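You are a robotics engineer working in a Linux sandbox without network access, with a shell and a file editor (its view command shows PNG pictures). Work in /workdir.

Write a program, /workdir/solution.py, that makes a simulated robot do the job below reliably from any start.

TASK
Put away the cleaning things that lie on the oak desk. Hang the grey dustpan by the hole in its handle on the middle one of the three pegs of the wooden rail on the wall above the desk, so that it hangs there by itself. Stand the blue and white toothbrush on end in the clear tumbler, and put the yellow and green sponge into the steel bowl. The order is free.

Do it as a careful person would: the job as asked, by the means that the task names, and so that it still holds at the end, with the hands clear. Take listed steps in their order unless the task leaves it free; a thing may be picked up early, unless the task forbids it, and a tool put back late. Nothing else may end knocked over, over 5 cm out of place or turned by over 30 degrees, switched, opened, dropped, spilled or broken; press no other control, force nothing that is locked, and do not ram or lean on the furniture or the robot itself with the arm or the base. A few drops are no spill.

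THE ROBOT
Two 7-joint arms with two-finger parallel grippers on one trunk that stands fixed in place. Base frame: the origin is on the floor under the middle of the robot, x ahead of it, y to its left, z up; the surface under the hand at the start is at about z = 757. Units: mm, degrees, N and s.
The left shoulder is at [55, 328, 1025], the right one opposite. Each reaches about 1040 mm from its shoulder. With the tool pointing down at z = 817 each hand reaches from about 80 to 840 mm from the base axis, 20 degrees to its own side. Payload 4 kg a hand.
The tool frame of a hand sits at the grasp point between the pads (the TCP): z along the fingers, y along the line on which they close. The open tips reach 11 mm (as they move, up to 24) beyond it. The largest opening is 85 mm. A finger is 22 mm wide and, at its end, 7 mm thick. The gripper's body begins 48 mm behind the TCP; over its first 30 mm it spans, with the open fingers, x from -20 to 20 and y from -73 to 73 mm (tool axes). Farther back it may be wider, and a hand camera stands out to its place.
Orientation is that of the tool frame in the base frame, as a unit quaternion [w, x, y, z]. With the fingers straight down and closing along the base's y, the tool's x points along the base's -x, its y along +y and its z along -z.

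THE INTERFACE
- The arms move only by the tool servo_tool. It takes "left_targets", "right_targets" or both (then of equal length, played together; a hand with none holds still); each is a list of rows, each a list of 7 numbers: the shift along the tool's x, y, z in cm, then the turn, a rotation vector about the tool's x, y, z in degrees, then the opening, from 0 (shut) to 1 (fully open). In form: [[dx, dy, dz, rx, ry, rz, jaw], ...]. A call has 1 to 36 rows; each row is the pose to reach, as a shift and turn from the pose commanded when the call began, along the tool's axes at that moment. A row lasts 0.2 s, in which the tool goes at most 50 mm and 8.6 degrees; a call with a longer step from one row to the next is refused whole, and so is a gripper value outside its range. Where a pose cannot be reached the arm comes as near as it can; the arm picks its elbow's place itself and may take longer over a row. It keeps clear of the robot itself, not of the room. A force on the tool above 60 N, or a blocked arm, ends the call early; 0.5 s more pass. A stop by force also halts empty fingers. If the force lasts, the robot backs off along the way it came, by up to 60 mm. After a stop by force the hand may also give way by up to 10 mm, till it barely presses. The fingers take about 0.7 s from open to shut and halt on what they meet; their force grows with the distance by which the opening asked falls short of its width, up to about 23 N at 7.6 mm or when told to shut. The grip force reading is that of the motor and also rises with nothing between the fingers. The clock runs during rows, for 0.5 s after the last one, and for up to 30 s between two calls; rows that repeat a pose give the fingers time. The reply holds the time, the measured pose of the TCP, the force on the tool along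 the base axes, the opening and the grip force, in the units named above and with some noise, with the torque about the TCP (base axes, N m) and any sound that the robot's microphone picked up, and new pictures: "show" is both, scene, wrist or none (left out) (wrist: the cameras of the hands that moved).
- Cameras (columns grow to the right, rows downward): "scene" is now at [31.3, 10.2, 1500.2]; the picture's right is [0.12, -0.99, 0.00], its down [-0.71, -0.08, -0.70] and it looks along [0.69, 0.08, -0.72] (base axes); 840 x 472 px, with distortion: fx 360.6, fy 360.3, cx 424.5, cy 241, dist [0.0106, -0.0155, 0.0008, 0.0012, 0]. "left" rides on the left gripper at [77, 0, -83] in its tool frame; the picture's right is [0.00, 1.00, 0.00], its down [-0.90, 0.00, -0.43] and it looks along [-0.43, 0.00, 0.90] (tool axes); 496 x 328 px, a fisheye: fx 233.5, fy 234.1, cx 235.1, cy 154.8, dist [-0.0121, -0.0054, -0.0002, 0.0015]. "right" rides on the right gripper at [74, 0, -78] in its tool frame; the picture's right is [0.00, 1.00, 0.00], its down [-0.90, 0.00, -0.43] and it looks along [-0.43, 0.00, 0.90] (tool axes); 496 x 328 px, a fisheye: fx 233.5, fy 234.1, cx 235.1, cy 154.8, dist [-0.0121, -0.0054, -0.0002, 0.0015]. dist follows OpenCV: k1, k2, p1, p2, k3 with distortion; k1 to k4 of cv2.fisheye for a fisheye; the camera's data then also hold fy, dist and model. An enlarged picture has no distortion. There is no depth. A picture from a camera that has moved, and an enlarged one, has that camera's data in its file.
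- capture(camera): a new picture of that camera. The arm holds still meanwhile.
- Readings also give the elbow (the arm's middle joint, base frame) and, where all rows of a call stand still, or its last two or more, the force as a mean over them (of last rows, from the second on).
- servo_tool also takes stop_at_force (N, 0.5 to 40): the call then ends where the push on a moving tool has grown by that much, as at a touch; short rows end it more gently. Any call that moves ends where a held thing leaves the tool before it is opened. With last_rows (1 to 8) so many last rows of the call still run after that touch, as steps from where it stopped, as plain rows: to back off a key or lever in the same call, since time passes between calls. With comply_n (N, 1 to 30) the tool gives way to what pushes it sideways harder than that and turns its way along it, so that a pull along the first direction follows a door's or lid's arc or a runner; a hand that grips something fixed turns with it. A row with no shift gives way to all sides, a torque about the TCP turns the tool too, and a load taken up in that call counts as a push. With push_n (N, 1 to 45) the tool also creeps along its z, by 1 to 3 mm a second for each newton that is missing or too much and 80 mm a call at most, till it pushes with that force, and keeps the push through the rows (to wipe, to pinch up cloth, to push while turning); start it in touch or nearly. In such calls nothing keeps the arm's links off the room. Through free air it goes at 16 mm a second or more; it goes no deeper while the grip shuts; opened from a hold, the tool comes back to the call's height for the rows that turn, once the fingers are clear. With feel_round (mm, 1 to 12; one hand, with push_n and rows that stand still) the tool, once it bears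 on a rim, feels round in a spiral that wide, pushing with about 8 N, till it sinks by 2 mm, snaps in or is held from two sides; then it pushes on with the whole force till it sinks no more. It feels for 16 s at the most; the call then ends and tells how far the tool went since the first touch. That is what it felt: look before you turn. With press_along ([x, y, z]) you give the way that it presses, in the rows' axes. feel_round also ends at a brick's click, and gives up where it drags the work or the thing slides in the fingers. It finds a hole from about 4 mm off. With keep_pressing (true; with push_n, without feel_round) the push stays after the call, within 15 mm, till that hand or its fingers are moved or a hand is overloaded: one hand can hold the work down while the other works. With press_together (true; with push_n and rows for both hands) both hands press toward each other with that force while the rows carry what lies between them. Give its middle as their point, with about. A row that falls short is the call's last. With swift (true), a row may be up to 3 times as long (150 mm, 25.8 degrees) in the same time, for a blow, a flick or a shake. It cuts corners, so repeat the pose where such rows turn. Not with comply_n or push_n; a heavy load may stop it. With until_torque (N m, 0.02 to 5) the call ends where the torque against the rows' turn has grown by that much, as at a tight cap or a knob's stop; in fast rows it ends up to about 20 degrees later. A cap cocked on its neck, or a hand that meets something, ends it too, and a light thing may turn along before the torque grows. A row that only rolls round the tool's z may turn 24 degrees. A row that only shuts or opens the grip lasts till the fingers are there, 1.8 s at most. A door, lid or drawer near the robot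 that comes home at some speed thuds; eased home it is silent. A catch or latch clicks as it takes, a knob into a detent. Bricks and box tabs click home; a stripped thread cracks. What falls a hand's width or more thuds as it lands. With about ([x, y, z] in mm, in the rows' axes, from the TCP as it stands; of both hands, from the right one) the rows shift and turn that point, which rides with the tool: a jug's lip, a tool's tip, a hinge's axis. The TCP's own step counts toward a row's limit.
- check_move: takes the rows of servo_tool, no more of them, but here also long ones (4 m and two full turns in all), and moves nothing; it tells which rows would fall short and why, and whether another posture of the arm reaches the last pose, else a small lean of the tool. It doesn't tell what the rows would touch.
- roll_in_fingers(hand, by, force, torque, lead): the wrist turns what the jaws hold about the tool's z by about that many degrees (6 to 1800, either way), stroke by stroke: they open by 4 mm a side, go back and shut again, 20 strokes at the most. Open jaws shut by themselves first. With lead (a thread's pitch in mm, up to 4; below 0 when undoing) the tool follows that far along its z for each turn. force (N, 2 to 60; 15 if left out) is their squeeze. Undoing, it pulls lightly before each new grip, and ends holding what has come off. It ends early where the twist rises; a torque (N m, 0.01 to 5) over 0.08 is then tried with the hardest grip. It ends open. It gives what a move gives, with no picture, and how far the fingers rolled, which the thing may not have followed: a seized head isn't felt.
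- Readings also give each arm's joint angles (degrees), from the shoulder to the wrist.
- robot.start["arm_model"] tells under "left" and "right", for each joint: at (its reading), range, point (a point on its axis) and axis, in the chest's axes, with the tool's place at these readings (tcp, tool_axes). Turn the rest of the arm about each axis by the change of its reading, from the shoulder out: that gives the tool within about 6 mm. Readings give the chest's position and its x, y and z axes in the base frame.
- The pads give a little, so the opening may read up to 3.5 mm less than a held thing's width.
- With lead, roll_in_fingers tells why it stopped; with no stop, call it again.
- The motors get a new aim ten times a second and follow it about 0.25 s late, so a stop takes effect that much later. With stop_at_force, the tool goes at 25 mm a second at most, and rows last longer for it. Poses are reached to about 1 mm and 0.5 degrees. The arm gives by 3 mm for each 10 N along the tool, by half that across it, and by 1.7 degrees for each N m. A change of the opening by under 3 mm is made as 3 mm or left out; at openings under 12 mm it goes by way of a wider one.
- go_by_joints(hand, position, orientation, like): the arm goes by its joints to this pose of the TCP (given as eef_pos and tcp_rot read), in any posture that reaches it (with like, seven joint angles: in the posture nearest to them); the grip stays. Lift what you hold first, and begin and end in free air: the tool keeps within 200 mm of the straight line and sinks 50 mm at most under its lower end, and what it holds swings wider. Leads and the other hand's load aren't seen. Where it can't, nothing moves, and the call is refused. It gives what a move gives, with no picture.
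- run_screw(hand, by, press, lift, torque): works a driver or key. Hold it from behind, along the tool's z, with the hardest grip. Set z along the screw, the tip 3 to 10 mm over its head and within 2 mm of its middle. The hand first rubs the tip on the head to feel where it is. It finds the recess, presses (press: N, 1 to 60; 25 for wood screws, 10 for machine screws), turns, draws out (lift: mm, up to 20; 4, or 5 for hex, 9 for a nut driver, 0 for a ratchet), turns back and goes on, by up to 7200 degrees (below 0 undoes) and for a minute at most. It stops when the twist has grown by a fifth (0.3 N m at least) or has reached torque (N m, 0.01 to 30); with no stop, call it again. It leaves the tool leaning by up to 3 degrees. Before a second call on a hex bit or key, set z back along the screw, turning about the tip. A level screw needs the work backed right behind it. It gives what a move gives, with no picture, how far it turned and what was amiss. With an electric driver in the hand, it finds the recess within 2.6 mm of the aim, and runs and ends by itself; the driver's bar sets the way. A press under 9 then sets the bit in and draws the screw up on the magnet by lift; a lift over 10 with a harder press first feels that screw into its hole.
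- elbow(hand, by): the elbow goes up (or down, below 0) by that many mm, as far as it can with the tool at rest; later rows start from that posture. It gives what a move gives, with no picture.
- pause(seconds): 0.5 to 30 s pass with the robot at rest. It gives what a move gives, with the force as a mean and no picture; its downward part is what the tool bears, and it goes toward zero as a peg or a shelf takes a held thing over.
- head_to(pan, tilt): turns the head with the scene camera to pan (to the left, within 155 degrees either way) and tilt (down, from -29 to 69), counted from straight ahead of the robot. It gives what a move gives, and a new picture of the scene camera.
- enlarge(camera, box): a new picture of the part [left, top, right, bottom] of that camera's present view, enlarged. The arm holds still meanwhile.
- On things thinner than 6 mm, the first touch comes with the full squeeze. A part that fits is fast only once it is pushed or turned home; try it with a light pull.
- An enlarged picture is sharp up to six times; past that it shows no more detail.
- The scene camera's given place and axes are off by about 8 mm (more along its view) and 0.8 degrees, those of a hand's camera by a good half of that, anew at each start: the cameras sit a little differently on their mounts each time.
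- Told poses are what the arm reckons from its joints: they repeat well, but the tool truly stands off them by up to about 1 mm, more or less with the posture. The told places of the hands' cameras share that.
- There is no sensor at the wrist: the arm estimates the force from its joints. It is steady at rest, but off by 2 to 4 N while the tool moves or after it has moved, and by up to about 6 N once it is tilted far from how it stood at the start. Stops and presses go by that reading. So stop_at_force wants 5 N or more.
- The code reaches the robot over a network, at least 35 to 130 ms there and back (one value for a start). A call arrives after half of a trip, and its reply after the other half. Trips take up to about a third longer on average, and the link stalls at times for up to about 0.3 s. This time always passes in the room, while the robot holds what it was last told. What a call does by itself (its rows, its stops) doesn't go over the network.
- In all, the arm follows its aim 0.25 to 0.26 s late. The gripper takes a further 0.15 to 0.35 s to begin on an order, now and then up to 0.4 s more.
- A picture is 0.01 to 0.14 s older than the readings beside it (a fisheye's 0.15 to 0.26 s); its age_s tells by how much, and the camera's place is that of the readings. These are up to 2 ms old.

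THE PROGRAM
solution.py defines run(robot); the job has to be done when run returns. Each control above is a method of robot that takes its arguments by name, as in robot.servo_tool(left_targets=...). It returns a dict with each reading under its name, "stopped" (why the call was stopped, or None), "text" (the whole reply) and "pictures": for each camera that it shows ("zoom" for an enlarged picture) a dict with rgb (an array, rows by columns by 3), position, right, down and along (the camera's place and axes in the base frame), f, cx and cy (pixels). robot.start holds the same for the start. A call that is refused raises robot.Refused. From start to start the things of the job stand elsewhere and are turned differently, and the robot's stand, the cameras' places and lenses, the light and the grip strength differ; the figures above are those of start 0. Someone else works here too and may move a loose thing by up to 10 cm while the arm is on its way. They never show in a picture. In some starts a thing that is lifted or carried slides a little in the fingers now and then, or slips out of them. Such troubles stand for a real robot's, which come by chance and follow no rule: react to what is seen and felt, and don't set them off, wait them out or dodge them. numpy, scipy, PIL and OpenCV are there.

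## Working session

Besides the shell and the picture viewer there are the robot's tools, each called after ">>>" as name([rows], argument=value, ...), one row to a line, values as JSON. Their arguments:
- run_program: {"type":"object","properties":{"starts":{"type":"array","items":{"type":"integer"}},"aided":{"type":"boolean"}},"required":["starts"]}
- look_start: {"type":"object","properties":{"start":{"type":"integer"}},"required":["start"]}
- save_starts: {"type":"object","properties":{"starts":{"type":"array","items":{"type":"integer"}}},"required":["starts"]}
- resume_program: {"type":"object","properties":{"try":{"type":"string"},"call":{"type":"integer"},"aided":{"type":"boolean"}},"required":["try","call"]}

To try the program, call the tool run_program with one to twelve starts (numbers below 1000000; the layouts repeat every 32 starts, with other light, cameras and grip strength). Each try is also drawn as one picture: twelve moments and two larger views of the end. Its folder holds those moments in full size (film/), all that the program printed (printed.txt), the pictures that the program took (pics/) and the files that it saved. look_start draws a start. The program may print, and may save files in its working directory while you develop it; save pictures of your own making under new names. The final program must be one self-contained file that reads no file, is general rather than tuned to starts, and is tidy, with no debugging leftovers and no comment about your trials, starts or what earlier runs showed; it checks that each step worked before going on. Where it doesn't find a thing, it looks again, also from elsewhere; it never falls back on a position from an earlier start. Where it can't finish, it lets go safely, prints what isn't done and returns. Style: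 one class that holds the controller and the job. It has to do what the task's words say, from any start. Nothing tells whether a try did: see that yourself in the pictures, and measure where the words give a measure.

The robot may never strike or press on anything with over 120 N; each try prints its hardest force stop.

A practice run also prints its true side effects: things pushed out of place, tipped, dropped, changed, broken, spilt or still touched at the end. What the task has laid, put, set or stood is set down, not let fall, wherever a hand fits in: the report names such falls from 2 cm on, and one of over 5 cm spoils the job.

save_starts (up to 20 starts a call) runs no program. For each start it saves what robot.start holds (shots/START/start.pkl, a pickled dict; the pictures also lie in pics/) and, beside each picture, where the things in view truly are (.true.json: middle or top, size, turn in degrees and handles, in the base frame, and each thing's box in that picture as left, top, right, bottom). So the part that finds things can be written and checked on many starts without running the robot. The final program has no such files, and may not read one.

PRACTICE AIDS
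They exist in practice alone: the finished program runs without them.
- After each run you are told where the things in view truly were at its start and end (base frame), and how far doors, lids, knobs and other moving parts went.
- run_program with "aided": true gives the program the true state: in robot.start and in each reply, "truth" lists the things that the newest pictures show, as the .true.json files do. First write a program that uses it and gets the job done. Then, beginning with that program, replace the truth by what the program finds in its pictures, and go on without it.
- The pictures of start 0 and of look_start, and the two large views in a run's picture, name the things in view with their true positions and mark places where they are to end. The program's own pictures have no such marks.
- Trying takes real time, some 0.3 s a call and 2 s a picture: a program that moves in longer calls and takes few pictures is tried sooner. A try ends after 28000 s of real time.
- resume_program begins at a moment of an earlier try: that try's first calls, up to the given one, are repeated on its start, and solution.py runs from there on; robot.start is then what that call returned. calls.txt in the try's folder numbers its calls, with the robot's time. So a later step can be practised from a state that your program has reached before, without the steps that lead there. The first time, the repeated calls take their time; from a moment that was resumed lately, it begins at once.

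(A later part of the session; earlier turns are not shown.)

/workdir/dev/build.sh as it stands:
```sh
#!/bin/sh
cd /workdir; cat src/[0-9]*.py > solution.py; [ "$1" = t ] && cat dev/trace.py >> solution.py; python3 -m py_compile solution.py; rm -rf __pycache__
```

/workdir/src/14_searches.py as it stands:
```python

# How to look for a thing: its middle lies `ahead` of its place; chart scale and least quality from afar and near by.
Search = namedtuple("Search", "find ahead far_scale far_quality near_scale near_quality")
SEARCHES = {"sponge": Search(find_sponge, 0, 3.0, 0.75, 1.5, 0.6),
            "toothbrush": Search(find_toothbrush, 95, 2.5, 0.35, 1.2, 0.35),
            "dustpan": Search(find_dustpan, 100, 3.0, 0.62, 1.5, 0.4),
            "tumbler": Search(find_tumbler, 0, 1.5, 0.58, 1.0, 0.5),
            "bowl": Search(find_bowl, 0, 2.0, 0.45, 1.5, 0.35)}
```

```bash
cd /workdir; cat src/20_motion.py src/30_looking.py
```

```text
    # ------------------------------------------------------------------ moving the arms

    def call(self, control, **arguments):
        try:
            reply = getattr(self.robot, control)(**arguments)
        except self.robot.Refused as refusal:
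            raise RuntimeError(f"{control} was refused: {refusal}") from refusal
        self.state.update(reply)
        return reply

    def pose(self, hand):
        w, x, y, z = self.state[hand + "_tcp_rot"]
        return np.array(self.state[hand + "_eef_pos"], float), Rotation.from_quat([x, y, z, w]).as_matrix()

    def joints(self, hand):
        return np.array(self.state[hand + "_joint angles"], float)

    def width(self, hand):
        return self.state[hand + "_width"]

    def holds(self, hand):
        return self.width(hand) > max(5, self.opening[hand]) and self.state[hand + "_grasp_force"] > 2.5

    def set_jaws(self, hand, opening):
        if opening != self.opening[hand]:
            self.opening[hand] = opening
            self.call("servo_tool", **{hand + "_targets": [[0, 0, 0, 0, 0, 0, opening / FULL_OPENING]]})

    def glide(self, hand, *poses, step=25.0, spin=5.0, touch=None):
        """Go straight through the poses. With `touch` (N): True if it met something on the way."""
        path = steps([self.pose(hand), *poses], step, spin)
        guard = {} if touch is None else {"stop_at_force": touch}
        for first in range(0, len(path), 36):
            here = self.pose(hand)
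            rows = [[*((pose[0] - here[0]) @ here[1] / 10), *bend(here, pose), self.opening[hand] / FULL_OPENING]
                    for pose in path[first:first + 36]]
            stopped = self.call("servo_tool", **{hand + "_targets": np.round(rows, 4).tolist()}, **guard)["stopped"]
            if stopped and touch is not None and "force" in stopped:
                return True
            if stopped:
                raise RuntimeError(stopped)
        if np.linalg.norm(self.pose(hand)[0] - poses[-1][0]) > 8:
            raise RuntimeError(f"the {hand} hand fell short of its aim")
        return False

    def swing(self, hand, joints, pose=None):
        """Go by the joints, in pieces short enough that each keeps close to a straight line."""
        start = self.joints(hand)
        track = np.array([self.forward(hand, q)[0][0] for q in np.linspace(start, joints, 11)])
        bulge = np.linalg.norm(track - np.linspace(track[0], track[-1], 11), axis=1).max()
        if bulge > 150 or track[:, 2].min() < min(track[0, 2], track[-1, 2]) - 30:
            self.swing(hand, (start + joints) / 2)
            self.swing(hand, joints, pose)
            return
        position, axes = pose or self.forward(hand, joints)[0]
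        x, y, z, w = Rotation.from_matrix(axes).as_quat().tolist()
        reply = self.call("go_by_joints", hand=hand, position=position.tolist(), orientation=[w, x, y, z],
                          like=joints.tolist())
        if reply["stopped"]:
            raise RuntimeError(reply["stopped"])

    def travel(self, hand, pose, joints):
        """Bring a hand to a pose by the shortest of a few ways that keeps clear of everything."""
        start = self.joints(hand)
        ways = [[start, joints]]
        for lift in (80, 160, 260):
            up_from, up_to = self.lifted(hand, start, lift), self.lifted(hand, joints, lift)
            ways += [[start, up_from, joints], [start, up_to, joints], [start, up_from, up_to, joints]]
        for tuck in (start, joints, (start + joints) / 2):
            ways.append([start, self.lifted(hand, start, 160), np.r_[tuck[0], 5, 0, 100, tuck[4:]],
                         self.lifted(hand, joints, 160), joints])
        needed = np.minimum(self.clearances(hand, start), self.clearances(hand, joints)).clip(max=38) - 3
        for way in ways:
            legs = [np.linspace(a, b, int(np.abs(b - a).max() / 4) + 2) for a, b in zip(way, way[1:])]
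            if all((self.clearances(hand, q) >= needed).all() for leg in legs for q in leg):
                for stop in way[1:-1]:
                    self.swing(hand, stop)
                self.swing(hand, joints, pose)
                return
        raise RuntimeError(f"no clear way for the {hand} hand")

    def reach(self, hands, poses, **posture):
        """Bring the hand that gets there most easily to one of the poses; the other one rests."""
        plans = [(self.plan(hand, [pose], **posture), hand, pose) for hand in hands for pose in poses]
        if not any(plan for plan, _, _ in plans):
            raise RuntimeError("the place is out of reach")
        plan, hand, pose = min((option for option in plans if option[0]), key=lambda option: option[0][0])
        self.rest(OTHER[hand])
        self.travel(hand, pose, plan[1][0])
        return hand

    def rest(self, hand):
        """Take the hand up and to its own side, out of the view and out of the other's way."""
        position, axes = self.pose(hand)
        if np.linalg.norm(position - REST[hand]) < 10 and axes[2, 2] < -0.99 and self.joints(hand)[1] > -10:
            return
        plans = [self.plan(hand, [pose]) for pose in looking_down(REST[hand])]
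        joints = min((p for p in plans if p), key=lambda p: p[0])[1][0]
        self.travel(hand, self.forward(hand, joints)[0], joints)

    # ------------------------------------------------------------------ kinematics and clearance

    @staticmethod
    def forward(hand, joints):
        """The tool's pose, the elbow and the wrist at these joint angles."""
        q = joints * SENSE[hand]
        upper, fore, tool = Rotation.from_euler(
            "ZYZ", [[q[0], q[1], q[2]], [0, q[3], q[4]], [0, q[5], q[6] + 180]], degrees=True).as_matrix()
        elbow = SHOULDER[hand] + UPPER_ARM * upper[:, 2]
        wrist = elbow + FOREARM * (upper @ fore)[:, 2]
        axes = upper @ fore @ tool
        return (wrist + HAND * axes[:, 2], axes), elbow, wrist

    @staticmethod
    def solve(hand, pose, swivel, flipped):
        """Joint angles for a pose, the elbow `swivel` degrees off its highest place; None out of reach."""
        wrist = pose[0] - HAND * pose[1][:, 2] - SHOULDER[hand]
        span = np.linalg.norm(wrist)
        if not 260 < span < UPPER_ARM + FOREARM - 5:
            return None
        line = wrist / span
        along = (UPPER_ARM ** 2 - FOREARM ** 2 + span ** 2) / (2 * span)
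        elbow = along * line + np.sqrt(UPPER_ARM ** 2 - along ** 2) * turn(line, swivel) @ unit(Z - line[2] * line)
        pan, pitch = heading_of(elbow), np.degrees(np.arccos(elbow[2] / UPPER_ARM))
        if np.dot(elbow[:2], wrist[:2]) < 0:
            pan, pitch = wrap(pan + 180), -pitch
        upper = turn(Z, pan) @ turn(Y, pitch)
        fore = upper.T @ (wrist - elbow) / FOREARM
        twist, bend = heading_of(fore), np.degrees(np.arccos(fore[2]))
        rest = (upper @ turn(Z, twist) @ turn(Y, bend)).T @ pose[1] @ turn(Z, 180)
        sign = -1 if flipped else 1
        return SENSE[hand] * np.array([
            pan, pitch, twist, bend, heading_of(sign * rest[:, 2]),
            sign * np.degrees(np.arccos(np.clip(rest[2, 2], -1, 1))), heading_of(sign * rest[2] * [-1, 1, 0])])

    def plan(self, hand, poses, flips=(False, True), swivels=(0, -15, 15, -28, 28)):
        """(cost, joint angles) of the best posture that carries through all the poses, or None."""
        plans = []
        outward = np.sign(SHOULDER[hand][1])
        for flipped in flips:
            for swivel in swivels:
                track = [self.solve(hand, pose, swivel, flipped) for pose in poses]
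                if any(q is None for q in track):
                    return None
                track = np.array(track)
                margin = np.minimum(track - self.limits[:, 0], self.limits[:, 1] - track).min()
                if margin < 6 or np.abs(np.diff(track, axis=0)).max(initial=0) > 120:
                    continue
                arms = [self.forward(hand, q)[1:] for q in track]
                if any(outward * e[1] > max(outward * w[1], abs(SHOULDER[hand][1])) + 50 for e, w in arms):
                    continue
                change = np.abs(track[0] - self.joints(hand))
                plans.append((change.max() + change[5] + 2 * abs(swivel) + 4 * max(0, 20 - margin), track))
        return min(plans, key=lambda p: p[0], default=None)

    def lifted(self, hand, joints, by):
        """The like posture with the tool as much as `by` higher, as far as the arm reaches."""
        pose = self.forward(hand, joints)[0]
        for lift in np.arange(by, 0, -20):
            options = [self.solve(hand, raised(pose, lift), swivel, joints[5] < 0) for swivel in range(-30, 31, 10)]
            options = [q for q in options if q is not None and (q > self.limits[:, 0] + 3).all()
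                       and (q < self.limits[:, 1] - 3).all() and np.abs(q - joints).max() < 70]
            if options:
                return min(options, key=lambda q: np.linalg.norm(q - joints))
        return joints

    @staticmethod
    def hand_points(opening):
        """Points on the outside of the fingers, gripper, hand camera and wrist, in the tool frame."""
        half, tip = opening / 2, tip_reach(opening)
        knuckle = 63 + 10 * opening / FULL_OPENING
        slabs = [(11, half, half + 8, tip), (11, half, half + 10, tip - 18), (11, half, half + 20, tip - 37),
                 (20, half / 2, half + 30, -35), (20, 20, knuckle, -50), (20, 20, knuckle, -78)]
        points = [(x, side * y, z) for width, inner, outer, z in slabs for side in (-1, 1)
                  for x in (-width, 0, width) for y in (inner, (inner + outer) / 2, outer)]
        points += [towards(h) * (42 if z > -140 else 50) + z * Z
                   for z in range(-80, -361, -35) for h in range(0, 360, 30)]
        points += [(x, y, z) for x in (55, 75, 97) for y in (-18, 18) for z in (-66, -102)]
        points += [(x, y, z) for x in (60, 95) for y in (-48, 0, 48) for z in (-140, -178)]
        return np.array(points, float)

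    def gaps(self, points, skip=()):
        """For each known thing, taken as upright prisms, the distance of each point from it."""
        gaps = [self.wall - points[:, 0]]
        for name, thing in self.things.items():
            if name in skip:
                continue
            local = (points[:, :2] - thing.xy) @ turn(Z, thing.heading)[:2, :2]
            prisms = [(0, *np.divide(thing.size, (2, 2, 1)), 0)] if thing.size else PRISMS[name]
            for ahead, half_length, half_width, height, rounding in prisms:
                off = np.abs(local - (ahead, 0)) - (half_length, half_width)
                beside = np.linalg.norm(off.clip(min=0), axis=1) + off.max(axis=1).clip(max=0) - rounding
                over = points[:, 2] - DESK - height
                gaps.append(np.where((beside > 0) & (over > 0), np.hypot(beside, over), np.maximum(beside, over)))
        return np.array(gaps)

    def swept(self, poses, opening, load=NO_LOAD):
        """The points that a hand and its load take up at these poses."""
        shape = np.vstack([self.hand_points(opening), load])
        return np.vstack([position + shape @ axes.T for position, axes in poses])

    def clutter_gap(self, points):
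        """The least distance of the low ones among the points from what else lies on the desk."""
        return self.clutter.query(points[points[:, 2] < DESK + 38, :2])[0].min(initial=100.0)

    def clearances(self, hand, joints):
        """Room in passing: from each thing, from low clutter, and from tall things and the wall at the desk's end."""
        pose, elbow, wrist = self.forward(hand, joints)
        points = self.swept([pose], self.opening[hand], self.load[hand])
        over_corner = np.maximum(points[:, 1] + 300, points[:, 2] - DESK - 290).min()
        side_wall = min(points[:, 1].min(), elbow[1] - 50, wrist[1] - 50) + 500
        return np.r_[self.gaps(points).min(axis=1), points[:, 2].min() - DESK - 60, over_corner, side_wall]

    # ------------------------------------------------------------------ looking

    def view(self, camera, picture):
        if camera == "scene":
            return make_view(picture, self.oak[camera], 0.0 if self.head_error is None else self.head_error)
        return make_view(picture, self.oak[camera], self.pose(camera)[1] @ self.mount[camera])

    def look(self, camera):
        return self.view(camera, self.call("capture", camera=camera)["pictures"][camera])

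    def glance(self, pan=5, tilt=52):
        return self.view("scene", self.call("head_to", pan=pan, tilt=tilt)["pictures"]["scene"])

    def zoom(self, hand, point, half=65):
        """An enlarged view of a point from a hand's camera."""
        view, first_pose = self.lens[hand]
        position, axes = self.pose(hand)
        pixel = project(view, moved(first_pose, (point - position) @ axes)[0])
        middle = np.clip(pixel, half, np.subtract(view.tint.shape[1::-1], half)).astype(int)
        box = np.r_[middle - half, middle + half].tolist()
        return self.view(hand, self.call("enlarge", camera=hand, box=box)["pictures"]["zoom"])

    def spot(self, view, name):
        """Look for a thing all over the desk; True if it is found."""
        search = SEARCHES[name]
        quality, thing = search.find(view, DESK_MIDDLE, DESK_REACH, search.far_scale)
        if quality >= search.far_quality:
            self.things[name] = thing
        return quality >= search.far_quality

    def locate(self, camera, name):
        """Look for a thing round the place where it was last seen."""
        search, last = SEARCHES[name], self.things[name]
        middle = last.xy + search.ahead * towards(last.heading)[:2]
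        quality, thing = search.find(self.look(camera), middle, np.full(2, 150 + search.ahead), search.near_scale)
        as_expected = np.linalg.norm(thing.xy - last.xy) < 10
        if quality < search.near_quality * (0.5 if as_expected else 1):
            raise RuntimeError(f"the {name} isn't where it was")
        self.things[name] = thing
        return thing

    def survey(self, *wanted):
        """With the hands out of the view, find the things and the clutter; search on for wanted ones that hide."""
        for hand in SHOULDER:
            self.rest(hand)
        view = self.glance()
        seen = [name for name in SEARCHES if name not in self.done and self.spot(view, name)]
        chart = make_chart(view, DESK_MIDDLE, DESK_REACH, 5, 0)
        bare = (np.hypot(chart.red, chart.blue) < 0.09) & (chart.light > -1.2)
        cells = np.c_[chart.corner + chart.scale * np.argwhere(~bare)[:, ::-1], np.full((~bare).sum(), DESK)]
        for share in np.linspace(0, 0.25, 11):
            sighted = cells + share * (view.eye - cells)
            cells = cells[(self.gaps(sighted)[1:] > 12).all(axis=0)]
        self.clutter = KDTree(cells[:, :2])
        for name in wanted:
            if name not in seen:
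                self.search(name)

    def search(self, name):
        """Look for a thing with the head turned aside, then with the hands from above."""
        if any(self.spot(self.glance(pan, 58), name) for pan in (30, -20)):
            return
        for x, y in product((420, 620), (400, 150, -100)):
            hand = self.reach(["left" if y > 0 else "right"], looking_down(above_desk((x, y), 300)))
            if self.spot(self.look(hand), name):
                return
        raise RuntimeError(f"the {name} isn't to be seen")

    def align_head(self):
        """Learn how far the head's camera is off, from where it and a hand's camera see the tumbler."""
        self.survey("tumbler")
        hand = self.reach(SHOULDER, looking_down(above_desk(self.things["tumbler"].xy, 210)))
        by_hand = self.locate(hand, "tumbler")
        self.rest(hand)
        self.glance()
        error = by_hand.xy - self.locate("scene", "tumbler").xy
        if np.linalg.norm(error) > 45:
            raise RuntimeError("head and hand don't agree on the tumbler")
        self.head_error = np.r_[error, 0]

    def find_peg(self):
        """Find the rail with the head, then the middle peg's tip with the right hand's camera from both sides."""
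        for pan in (-12, -35, 12, 35):
            quality, rail = find_rail(self.glance(pan, 20), np.array([1000.0, 0.0, 1250.0]), (900, 400), 1.5)
            if quality > 0.7:
                break
        else:
            raise RuntimeError("the rail isn't to be seen")
        self.wall = rail[0]
        outward = -PEG_LENGTH * PEG_AXES[:, 2]
        self.reach(["right"], [moved((rail + outward, PEG_AXES), (-45, 0, -90))], flips=[True], swivels=[-15])
        quality, rail = find_rail(self.look("right"), rail, (300, 110), 0.7)
        if quality < 0.7:
            raise RuntimeError("the hand's camera doesn't find the rail")
        self.wall = rail[0]
        eyes, lines = [], []
        for side in (-24, 24):
            self.glide("right", moved((rail + outward, PEG_AXES), (-HAND_CAMERA[0], side, -20)))
            self.call("pause", seconds=0.5)
            view = self.zoom("right", rail + outward)
            quality, line = find_peg_tip(view, rail + outward)
            if quality < 0.55:
                raise RuntimeError("the middle peg isn't to be seen")
            eyes.append(view.eye)
            lines.append(line)
        tip, miss = crossing(np.array(eyes), lines)
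        self.glide("right", moved((tip, PEG_AXES), (-HAND_CAMERA[0], 0, -90)))
        if miss > 1.2 or np.linalg.norm(tip - rail - outward) > 15:
            raise RuntimeError("the two views don't agree on the peg")
        self.peg_tip = tip
```

```bash
cd /workdir; cat src/40_job.py src/90_run.py; cat dev/trace.py
```

```text
    # ------------------------------------------------------------------ taking and letting go

    def approach(self, name, grasps, opening, hands, **posture):
        """Bring a hand over a thing, following it till it lies where expected: (hand, pose of the grasp)."""
        looking = None
        for _ in range(6):
            options = []
            for hand, (rank, grasp) in product(hands, enumerate(grasps(self.things[name]))):
                plan = self.plan(hand, [raised(grasp, HOVER), grasp], **posture)
                points = self.swept([raised(grasp, HOVER / 2), grasp], opening)
                room = self.gaps(points, [name]).min()
                if plan and room > 3:
                    tightness = max(0, 15 - room) + max(0, 8 - self.clutter_gap(points))
                    options.append((plan[0] + 10 * rank + 25 * tightness, hand, grasp, plan[1][0]))
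            if not options:
                raise RuntimeError(f"no hand can get at the {name}")
            _, hand, grasp, joints = min(options, key=lambda option: option[0])
            here, hover = self.pose(hand), raised(grasp, HOVER)
            if hand == looking and np.linalg.norm(here[0] - hover[0]) < 15 and np.linalg.norm(bend(here, hover)) < 10:
                self.taken_from[hand] = grasp, joints
                self.set_jaws(hand, opening)
                return hand, grasp
            self.rest(OTHER[hand])
            self.set_jaws(hand, FULL_OPENING)
            self.travel(hand, hover, joints)
            self.locate(hand, name)
            looking = hand
        raise RuntimeError(f"the {name} doesn't stay in its place")

    def descend(self, hand, pose):
        """Come down on a pose from straight above; nothing may be in the way."""
        self.glide(hand, raised(pose, 45))
        if self.glide(hand, pose, touch=9) and self.pose(hand)[0][2] > pose[0][2] + 4:
            raise RuntimeError("something is in the fingers' way")

    def grip(self, hand, name, opening, widths, load):
        self.set_jaws(hand, opening)
        if not (self.holds(hand) and widths[0] < self.width(hand) < widths[1]):
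            self.set_jaws(hand, min(self.width(hand) + 25, FULL_OPENING))
            raise RuntimeError(f"the fingers missed the {name}")
        self.load[hand] = load
        del self.things[name]

    def release(self, hand, opening, away):
        """Open, and draw the hand back along its own axes."""
        self.set_jaws(hand, opening)
        self.load[hand] = NO_LOAD
        self.glide(hand, moved(self.pose(hand), away))

    def let_go(self, hand):
        """Set down what the hand still holds where it was taken, and bring the hand clear."""
        if self.holds(hand):
            grasp, joints = self.taken_from[hand]
            if np.linalg.norm(self.pose(hand)[0] - grasp[0]) > HOVER:
                self.travel(hand, raised(grasp, HOVER), joints)
            self.glide(hand, raised(grasp, -2), touch=6)
            self.set_jaws(hand, min(self.width(hand) + 25, FULL_OPENING))
        self.load[hand] = NO_LOAD
        here = self.pose(hand)
        if here[0][2] < DESK + 75:
            self.glide(hand, raised(here, HOVER))
        self.rest(hand)
        self.set_jaws(hand, FULL_OPENING)

    # ------------------------------------------------------------------ the sponge

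    def stow_sponge(self):
        def grasps(sponge):
            along = towards(sponge.heading)
            return [(above_desk(sponge.xy - side * shift * along[:2], sponge.size[2] - 8 + abs(lean) / 3),
                     turn(along, lean) @ aim(-Z, side * along))
                    for lean in (0, -14, 14) for shift in (8, 20) for side in (1, -1)]

        self.survey("sponge")
        if "bowl" not in self.things:
            self.search("bowl")
        bowl = self.things["bowl"]
        if np.linalg.norm(self.things["sponge"].xy - bowl.xy) < BOWL_RADIUS - 40:
            return
        hands = [hand for hand in SHOULDER if self.plan(hand, looking_down(above_desk(bowl.xy, 190))[6:7])]
        hand, grasp = self.approach("sponge", grasps, FULL_OPENING, hands)
        width = self.things["sponge"].size[1]
        self.descend(hand, grasp)
        self.grip(hand, "sponge", 0.72 * width, (0.6 * width, width), SPONGE_LOAD)
        self.glide(hand, raised(grasp, HOVER + 20))
        self.reach([hand], looking_down(above_desk(bowl.xy, 190)))
        for _ in range(4):
            axes = self.pose(hand)[1]
            over = above_desk(self.locate(hand, "bowl").xy - 9 * axes[:2, 0], 190), axes
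            if np.linalg.norm(over[0] - self.pose(hand)[0]) < 25:
                break
            self.glide(hand, over)
        self.glide(hand, raised(over, -25), raised(over, -70))
        floor = raised(over, grasp[0][2] - over[0][2])
        self.glide(hand, floor, touch=6)
        if self.pose(hand)[0][2] > floor[0][2] + 20:
            self.glide(hand, over)
            raise RuntimeError("the sponge met something above the bowl's floor")
        self.release(hand, 75, (0, 0, -150))
        if area_within(self.look(hand), sponginess, self.things["bowl"], BOWL_RADIUS - 40, 40) < 1500:
            raise RuntimeError("the sponge isn't in the bowl")

    # ------------------------------------------------------------------ the toothbrush

    @staticmethod
    def upright(tumbler, axes, height):
        """The pose that holds the toothbrush, leaning a little, with its foot so high over the tumbler's place."""
        ahead = unit(axes[:2, 2])
        return above_desk(tumbler.xy - 8 * ahead, height) - axes @ BRUSH_FOOT, axes

    def plan_upright(self, hand):
        """(cost, tool axes, joint angles) for the best side from which to lower the toothbrush, or None."""
        options = []
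        for heading in (*range(-135, -44, 15), *range(45, 136, 15)):
            axes = aim(towards(heading, 17), Z)
            poses = [self.upright(self.things["tumbler"], axes, height) for height in (120, 60, TUMBLER_FLOOR)]
            plan = self.plan(hand, [*poses, moved(poses[-1], (30, 0, -70))])
            room = self.gaps(self.swept(poses, 40), ["tumbler"]).min()
            if plan and room > 10:
                crossing_over = heading * SHOULDER[hand][1] > 0
                options.append((plan[0] + 5 * max(0, 40 - room) + 150 * crossing_over, axes, plan[1][0]))
        return min(options, key=lambda option: option[0], default=None)

    def stand_toothbrush(self):
        def grasps(brush):
            return [(above_desk(brush.xy + BRUSH_GRIP * towards(brush.heading)[:2], 26),
                     aim(-Z, towards(brush.heading)))]

        self.survey("toothbrush", "tumbler")
        hand, grasp = self.approach("toothbrush", grasps, 28, [hand for hand in SHOULDER if self.plan_upright(hand)])
        self.descend(hand, raised(grasp, 8))
        if not self.glide(hand, raised(grasp, -9), touch=8):
            raise RuntimeError("the fingers didn't feel the desk")
        self.glide(hand, raised(self.pose(hand), 2.2))
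        self.grip(hand, "toothbrush", 0, (7, 17), BRUSH_LOAD)
        self.glide(hand, raised(grasp, HOVER), step=15)
        plan = self.plan_upright(hand)
        if not plan:
            raise RuntimeError("the hand can't get at the tumbler")
        _, axes, joints = plan
        self.travel(hand, self.upright(self.things["tumbler"], axes, 120), joints)
        tumbler = self.locate("scene", "tumbler")
        over, inside, floor = (self.upright(tumbler, axes, height) for height in (120, 105, TUMBLER_FLOOR - 6))
        self.glide(hand, over, inside)
        self.glide(hand, floor, touch=5)
        if self.pose(hand)[0][2] > floor[0][2] + 40:
            self.glide(hand, over)
            raise RuntimeError("the toothbrush met something above the tumbler's floor")
        self.release(hand, 40, (30, 0, -70))
        self.things["standing toothbrush"] = Thing(tumbler.xy, heading_of(axes[:, 2]))
        self.reach([hand], looking_down(above_desk(tumbler.xy, 260)))
        views = [self.look(hand)]
        self.rest(hand)
        views.append(self.glance())
        if min(area_within(view, blueness, tumbler, TUMBLER_RADIUS, TUMBLER_HEIGHT) for view in views) < 80:
            del self.things["standing toothbrush"]
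            raise RuntimeError("the toothbrush isn't in the tumbler")

    # ------------------------------------------------------------------ the dustpan

    @staticmethod
    def handle_grasp(pan):
        along = towards(pan.heading)
        return above_desk(pan.xy + PAN_GRIP * along[:2], HANDLE_HEIGHT - 1), aim(-Z, -along)

    def on_peg(self, hole, depth):
        """The pose that holds the hole, given in the tool's axes, in line with the peg and so far past its tip."""
        axes = PEG_AXES @ turn(Y, np.degrees(np.arctan2(hole[2] - self.hole_level, hole[0])))
        return self.peg_tip + depth * PEG_AXES[:, 2] - axes @ hole, axes

    def lift_path(self, grasp):
        """The way from the desk to the peg.

        The fingers can't hold the dustpan level, so it is first rolled up onto its side, one edge on the desk.
        """
        along = -grasp[1][:, 0]

        def rolled(angle, height):
            return above_desk(grasp[0], height), turn(along, angle) @ grasp[1]

        roll = [rolled(angle, np.dot((HANDLE_HEIGHT - 1, PAN_HALF), towards(angle)[:2]) + min(3, angle / 3))
                for angle in range(0, 66, 5)]
        hanging = above_desk(grasp[0] + 20 * along, 380), aim(towards(heading_of(along) + 80, 15), Z)
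        front = moved((self.peg_tip, PEG_AXES), (-PAN_GRIP, 0, -70))
        between = (hanging[0] + front[0]) / 2 * (1, 1, 0) + (0, 30, front[0][2] + 15), aim(towards(45, 10), Z)
        return roll, [rolled(80, 250), hanging, between, front]

    def liftable(self, pan, spare=0):
        """Can the right hand take the dustpan from there to the peg?"""
        grasp = self.handle_grasp(pan)
        if np.linalg.norm(grasp[0] - SHOULDER["right"]) > 735 - spare or not -35 < pan.heading < 20:
            return False
        roll, carry = self.lift_path(grasp)
        return bool(self.plan("right", [raised(grasp, HOVER), grasp], **PAN_POSTURE)) and self.gaps(
            self.swept(steps(roll + carry[:-1], 25, 8), HANDLE_WIDTH, PAN_LOAD), ["dustpan"]).min() > 8 + spare / 2

    def take_handle(self, hand, grasps, **posture):
        _, grasp = self.approach("dustpan", grasps, 55, [hand], **posture)
        pan = self.things["dustpan"]
        self.descend(hand, grasp)
        self.grip(hand, "dustpan", 0, (18, 27), PAN_LOAD)
        return pan

    def drag_dustpan(self):
        """With the left hand, draw the dustpan over bare desk to the nearest place where it can be lifted."""
        pan = self.take_handle("left", lambda pan: [self.handle_grasp(pan)])
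        grasp = self.pose("left")

        def room(poses):
            points = self.swept(poses, HANDLE_WIDTH, PAN_LOAD)
            return np.r_[self.gaps(points).min(axis=1), self.clutter_gap(points)]

        needed = room([grasp]).clip(max=17) - 3
        places = [Thing(grasp[0][:2] + shift - PAN_GRIP * towards(heading)[:2], heading)
                  for shift in block(range(-260, 161, 20), range(-360, 121, 20), [0])[:, :2]
                  for heading in (0, -10, 10, -20, -30)]
        places.sort(key=lambda place: np.linalg.norm(place.xy - pan.xy) + 2 * abs(wrap(place.heading - pan.heading)))
        for place in places:
            goal = raised(self.handle_grasp(place), 1)
            if (room([goal]) >= needed).all() and self.liftable(place, 15):
                way = steps([grasp, goal], 12, 3)
                if (room(way) >= needed).all() and self.plan("left", way, flips=[self.joints("left")[5] < 0]):
                    break
        else:
            raise RuntimeError("there is no free place to draw the dustpan to")
        try:
            if self.glide("left", goal, touch=12):
                raise RuntimeError("the dustpan caught on something")
        finally:
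            self.release("left", 55, (0, 0, -HOVER))
            self.things["dustpan"] = place

    def see_hole(self):
        """Where the hole sits in the tool's axes, from a view of the handle's end against the rail."""
        hole = np.array([PAN_GRIP, 0, self.hole_level])
        for _ in range(5):
            pose = self.on_peg(hole, -32)
            eye, end = moved(pose, HAND_CAMERA)[0], moved(pose, hole + 6 * X)[0]
            foot = self.peg_tip + PEG_LENGTH * PEG_AXES[:, 2]
            behind = eye + (end - eye) * (foot[0] - eye[0]) / (end[0] - eye[0])
            self.glide("right", raised(pose, foot[2] - behind[2]))
            quality, found = self.measure_hole(hole)
            if quality > 0.75:
                return found
            hole = found if quality > 0.35 else hole - 12 * X
        raise RuntimeError("the dustpan's hole isn't to be seen")

    def measure_hole(self, hole):
        pose = self.pose("right")
        return find_hole(self.zoom("right", moved(pose, hole)[0]), pose, hole)

    def thread_dustpan(self):
        """Put the hole over the peg, and make sure that it is on it."""
        for _ in range(3):
            hole = self.see_hole()
            self.glide("right", self.on_peg(hole, -26), self.on_peg(hole, -20), step=10)
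            self.glide("right", self.on_peg(hole, -17), self.on_peg(hole, 34), step=5, touch=7)
            quality, found = self.measure_hole(hole)
            off = (moved(self.pose("right"), found)[0] - self.peg_tip) @ PEG_AXES
            if quality > 0.55 and np.hypot(off[0], off[1]) < 5 and off[2] > 20:
                return found
            self.glide("right", self.on_peg(hole, -32), step=8)
        raise RuntimeError("the hole didn't go over the peg")

    def hang_dustpan(self):
        if self.peg_tip is None:
            self.find_peg()
        self.survey("dustpan")
        if not self.liftable(self.things["dustpan"], 5):
            self.drag_dustpan()
        self.take_handle("right", lambda pan: [self.handle_grasp(pan)] if self.liftable(pan) else [], **PAN_POSTURE)
        quality, hole = self.measure_hole(PAN_GRIP * X)
        self.hole_level = hole[2] if quality > 0.25 else 0.0
        roll, carry = self.lift_path(self.pose("right"))
        try:
            self.glide("right", *roll[1:], spin=3)
            self.glide("right", *carry)
            hole = self.thread_dustpan()
        except RuntimeError:
            if self.holds("right"):
                path = roll + carry
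                nearest = np.argmin([np.linalg.norm(pose[0] - self.pose("right")[0]) for pose in path])
                self.glide("right", *[raised(pose, 4) for pose in path[nearest::-1]], spin=3)
            raise
        hung = raised(self.pose("right"), -2)
        self.glide("right", hung)
        self.release("right", 55, (0, 0, -80))
        self.wall = self.peg_tip[0] - 20
        self.call("pause", seconds=2)
        if find_hole(self.zoom("right", moved(hung, hole)[0]), hung, hole)[0] < 0.5:
            raise RuntimeError("the dustpan doesn't hang on the peg")

    # ------------------------------------------------------------------ the job

    def attempt(self, step):
        """Run a step; after trouble, clear the hands. True if it worked."""
        try:
            step()
            return True
        except RuntimeError as trouble:
            print(f"{step.__name__}: {trouble}")
        for hand in SHOULDER:
            try:
                self.let_go(hand)
            except RuntimeError as trouble:
                print(f"letting go with the {hand} hand: {trouble}")
        return False

    def work(self):
        jobs = {"sponge": self.stow_sponge, "dustpan": self.hang_dustpan, "toothbrush": self.stand_toothbrush}
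        for _ in range(ROUNDS):
            if self.head_error is None and not self.attempt(self.align_head):
                continue
            for name, job in jobs.items():
                if name not in self.done and self.attempt(job):
                    self.done.add(name)
        for hand in SHOULDER:
            self.attempt(lambda: self.rest(hand))
        left = [name for name in jobs if name not in self.done]
        print(f"Not put away: {', '.join(left)}." if left else "All three things are put away.")


def run(robot):
    Tidier(robot).work()


# ---- dev trace
import time as _t
np.set_printoptions(precision=1, suppress=True, linewidth=200)
_J = [None]
def _log(*a):
    with open('trace.txt', 'a') as f: print('%5.1f' % _J[0].state['time_s'], *a, file=f)
def _wrapf(name, f, fmt):
    def g(*a, **k):
        t0 = _t.process_time(); r = f(*a, **k); s = fmt(r, *a)
        if s: _log(name, s)
        return r
    return g
for _n, _s in list(SEARCHES.items()):
    SEARCHES[_n] = _s._replace(find=_wrapf(_n[:5], _s.find, lambda r, v, m, reach, sc: None if reach[1] > 600 and r[0] > 0.6 else '%s %.2f %s %.1f' % ('H' if v.eye[2] > 1400 else 'h', r[0], r[1].xy, r[1].heading)))
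find_hole = _wrapf('hole', find_hole, lambda r, *a: '%.2f %s' % r)
find_rail = _wrapf('rail', find_rail, lambda r, *a: '%.2f %s' % r)
crossing = _wrapf('tip', crossing, lambda r, *a: '%s %.2f' % r)
area_within = _wrapf('area', area_within, lambda r, *a: '%.0f' % r)
_init = Tidier.__init__
def _i(s, r): _J[0] = s; _init(s, r)
Tidier.__init__ = _i
Tidier.grip = _wrapf('grip', Tidier.grip, lambda r, s, h, n, *a: '%s %s w%.1f f%.0f' % (h[0], s.pose(h)[0], s.width(h), s.state[h + '_grasp_force']))
_rel = Tidier.release
def _r(s, h, *a): _log('release', h[0], s.pose(h)[0], 'w', s.width(h)); _rel(s, h, *a)
Tidier.release = _r
_g = Tidier.glide
def _gl(s, h, *p, **k):
    r = _g(s, h, *p, **k)
    if k.get('step') in (5, 10): _log('  peg err', (moved(s.pose(h), 76 * X)[0] - moved(p[-1], 76 * X)[0]) @ PEG_AXES, r, s.state[h + '_wrist_force'])
    return r
Tidier.glide = _gl
_at = Tidier.attempt
def _a(s, step):
    r = _at(s, step)
    if not r: _log('after trouble'); print('  at', s.state['time_s'])
    return r
Tidier.attempt = _a
```

```bash
cd /workdir; sed -i 's/Search(find_bowl, 0, 2.0, 0.45, 1.5, 0.35)/Search(find_bowl, 0, 2.0, 0.3, 1.5, 0.28)/' src/14_searches.py; dev/build.sh t; grep -n "find_bowl, 0" solution.py
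```

```text
480:            "bowl": Search(find_bowl, 0, 2.0, 0.3, 1.5, 0.28)}
```

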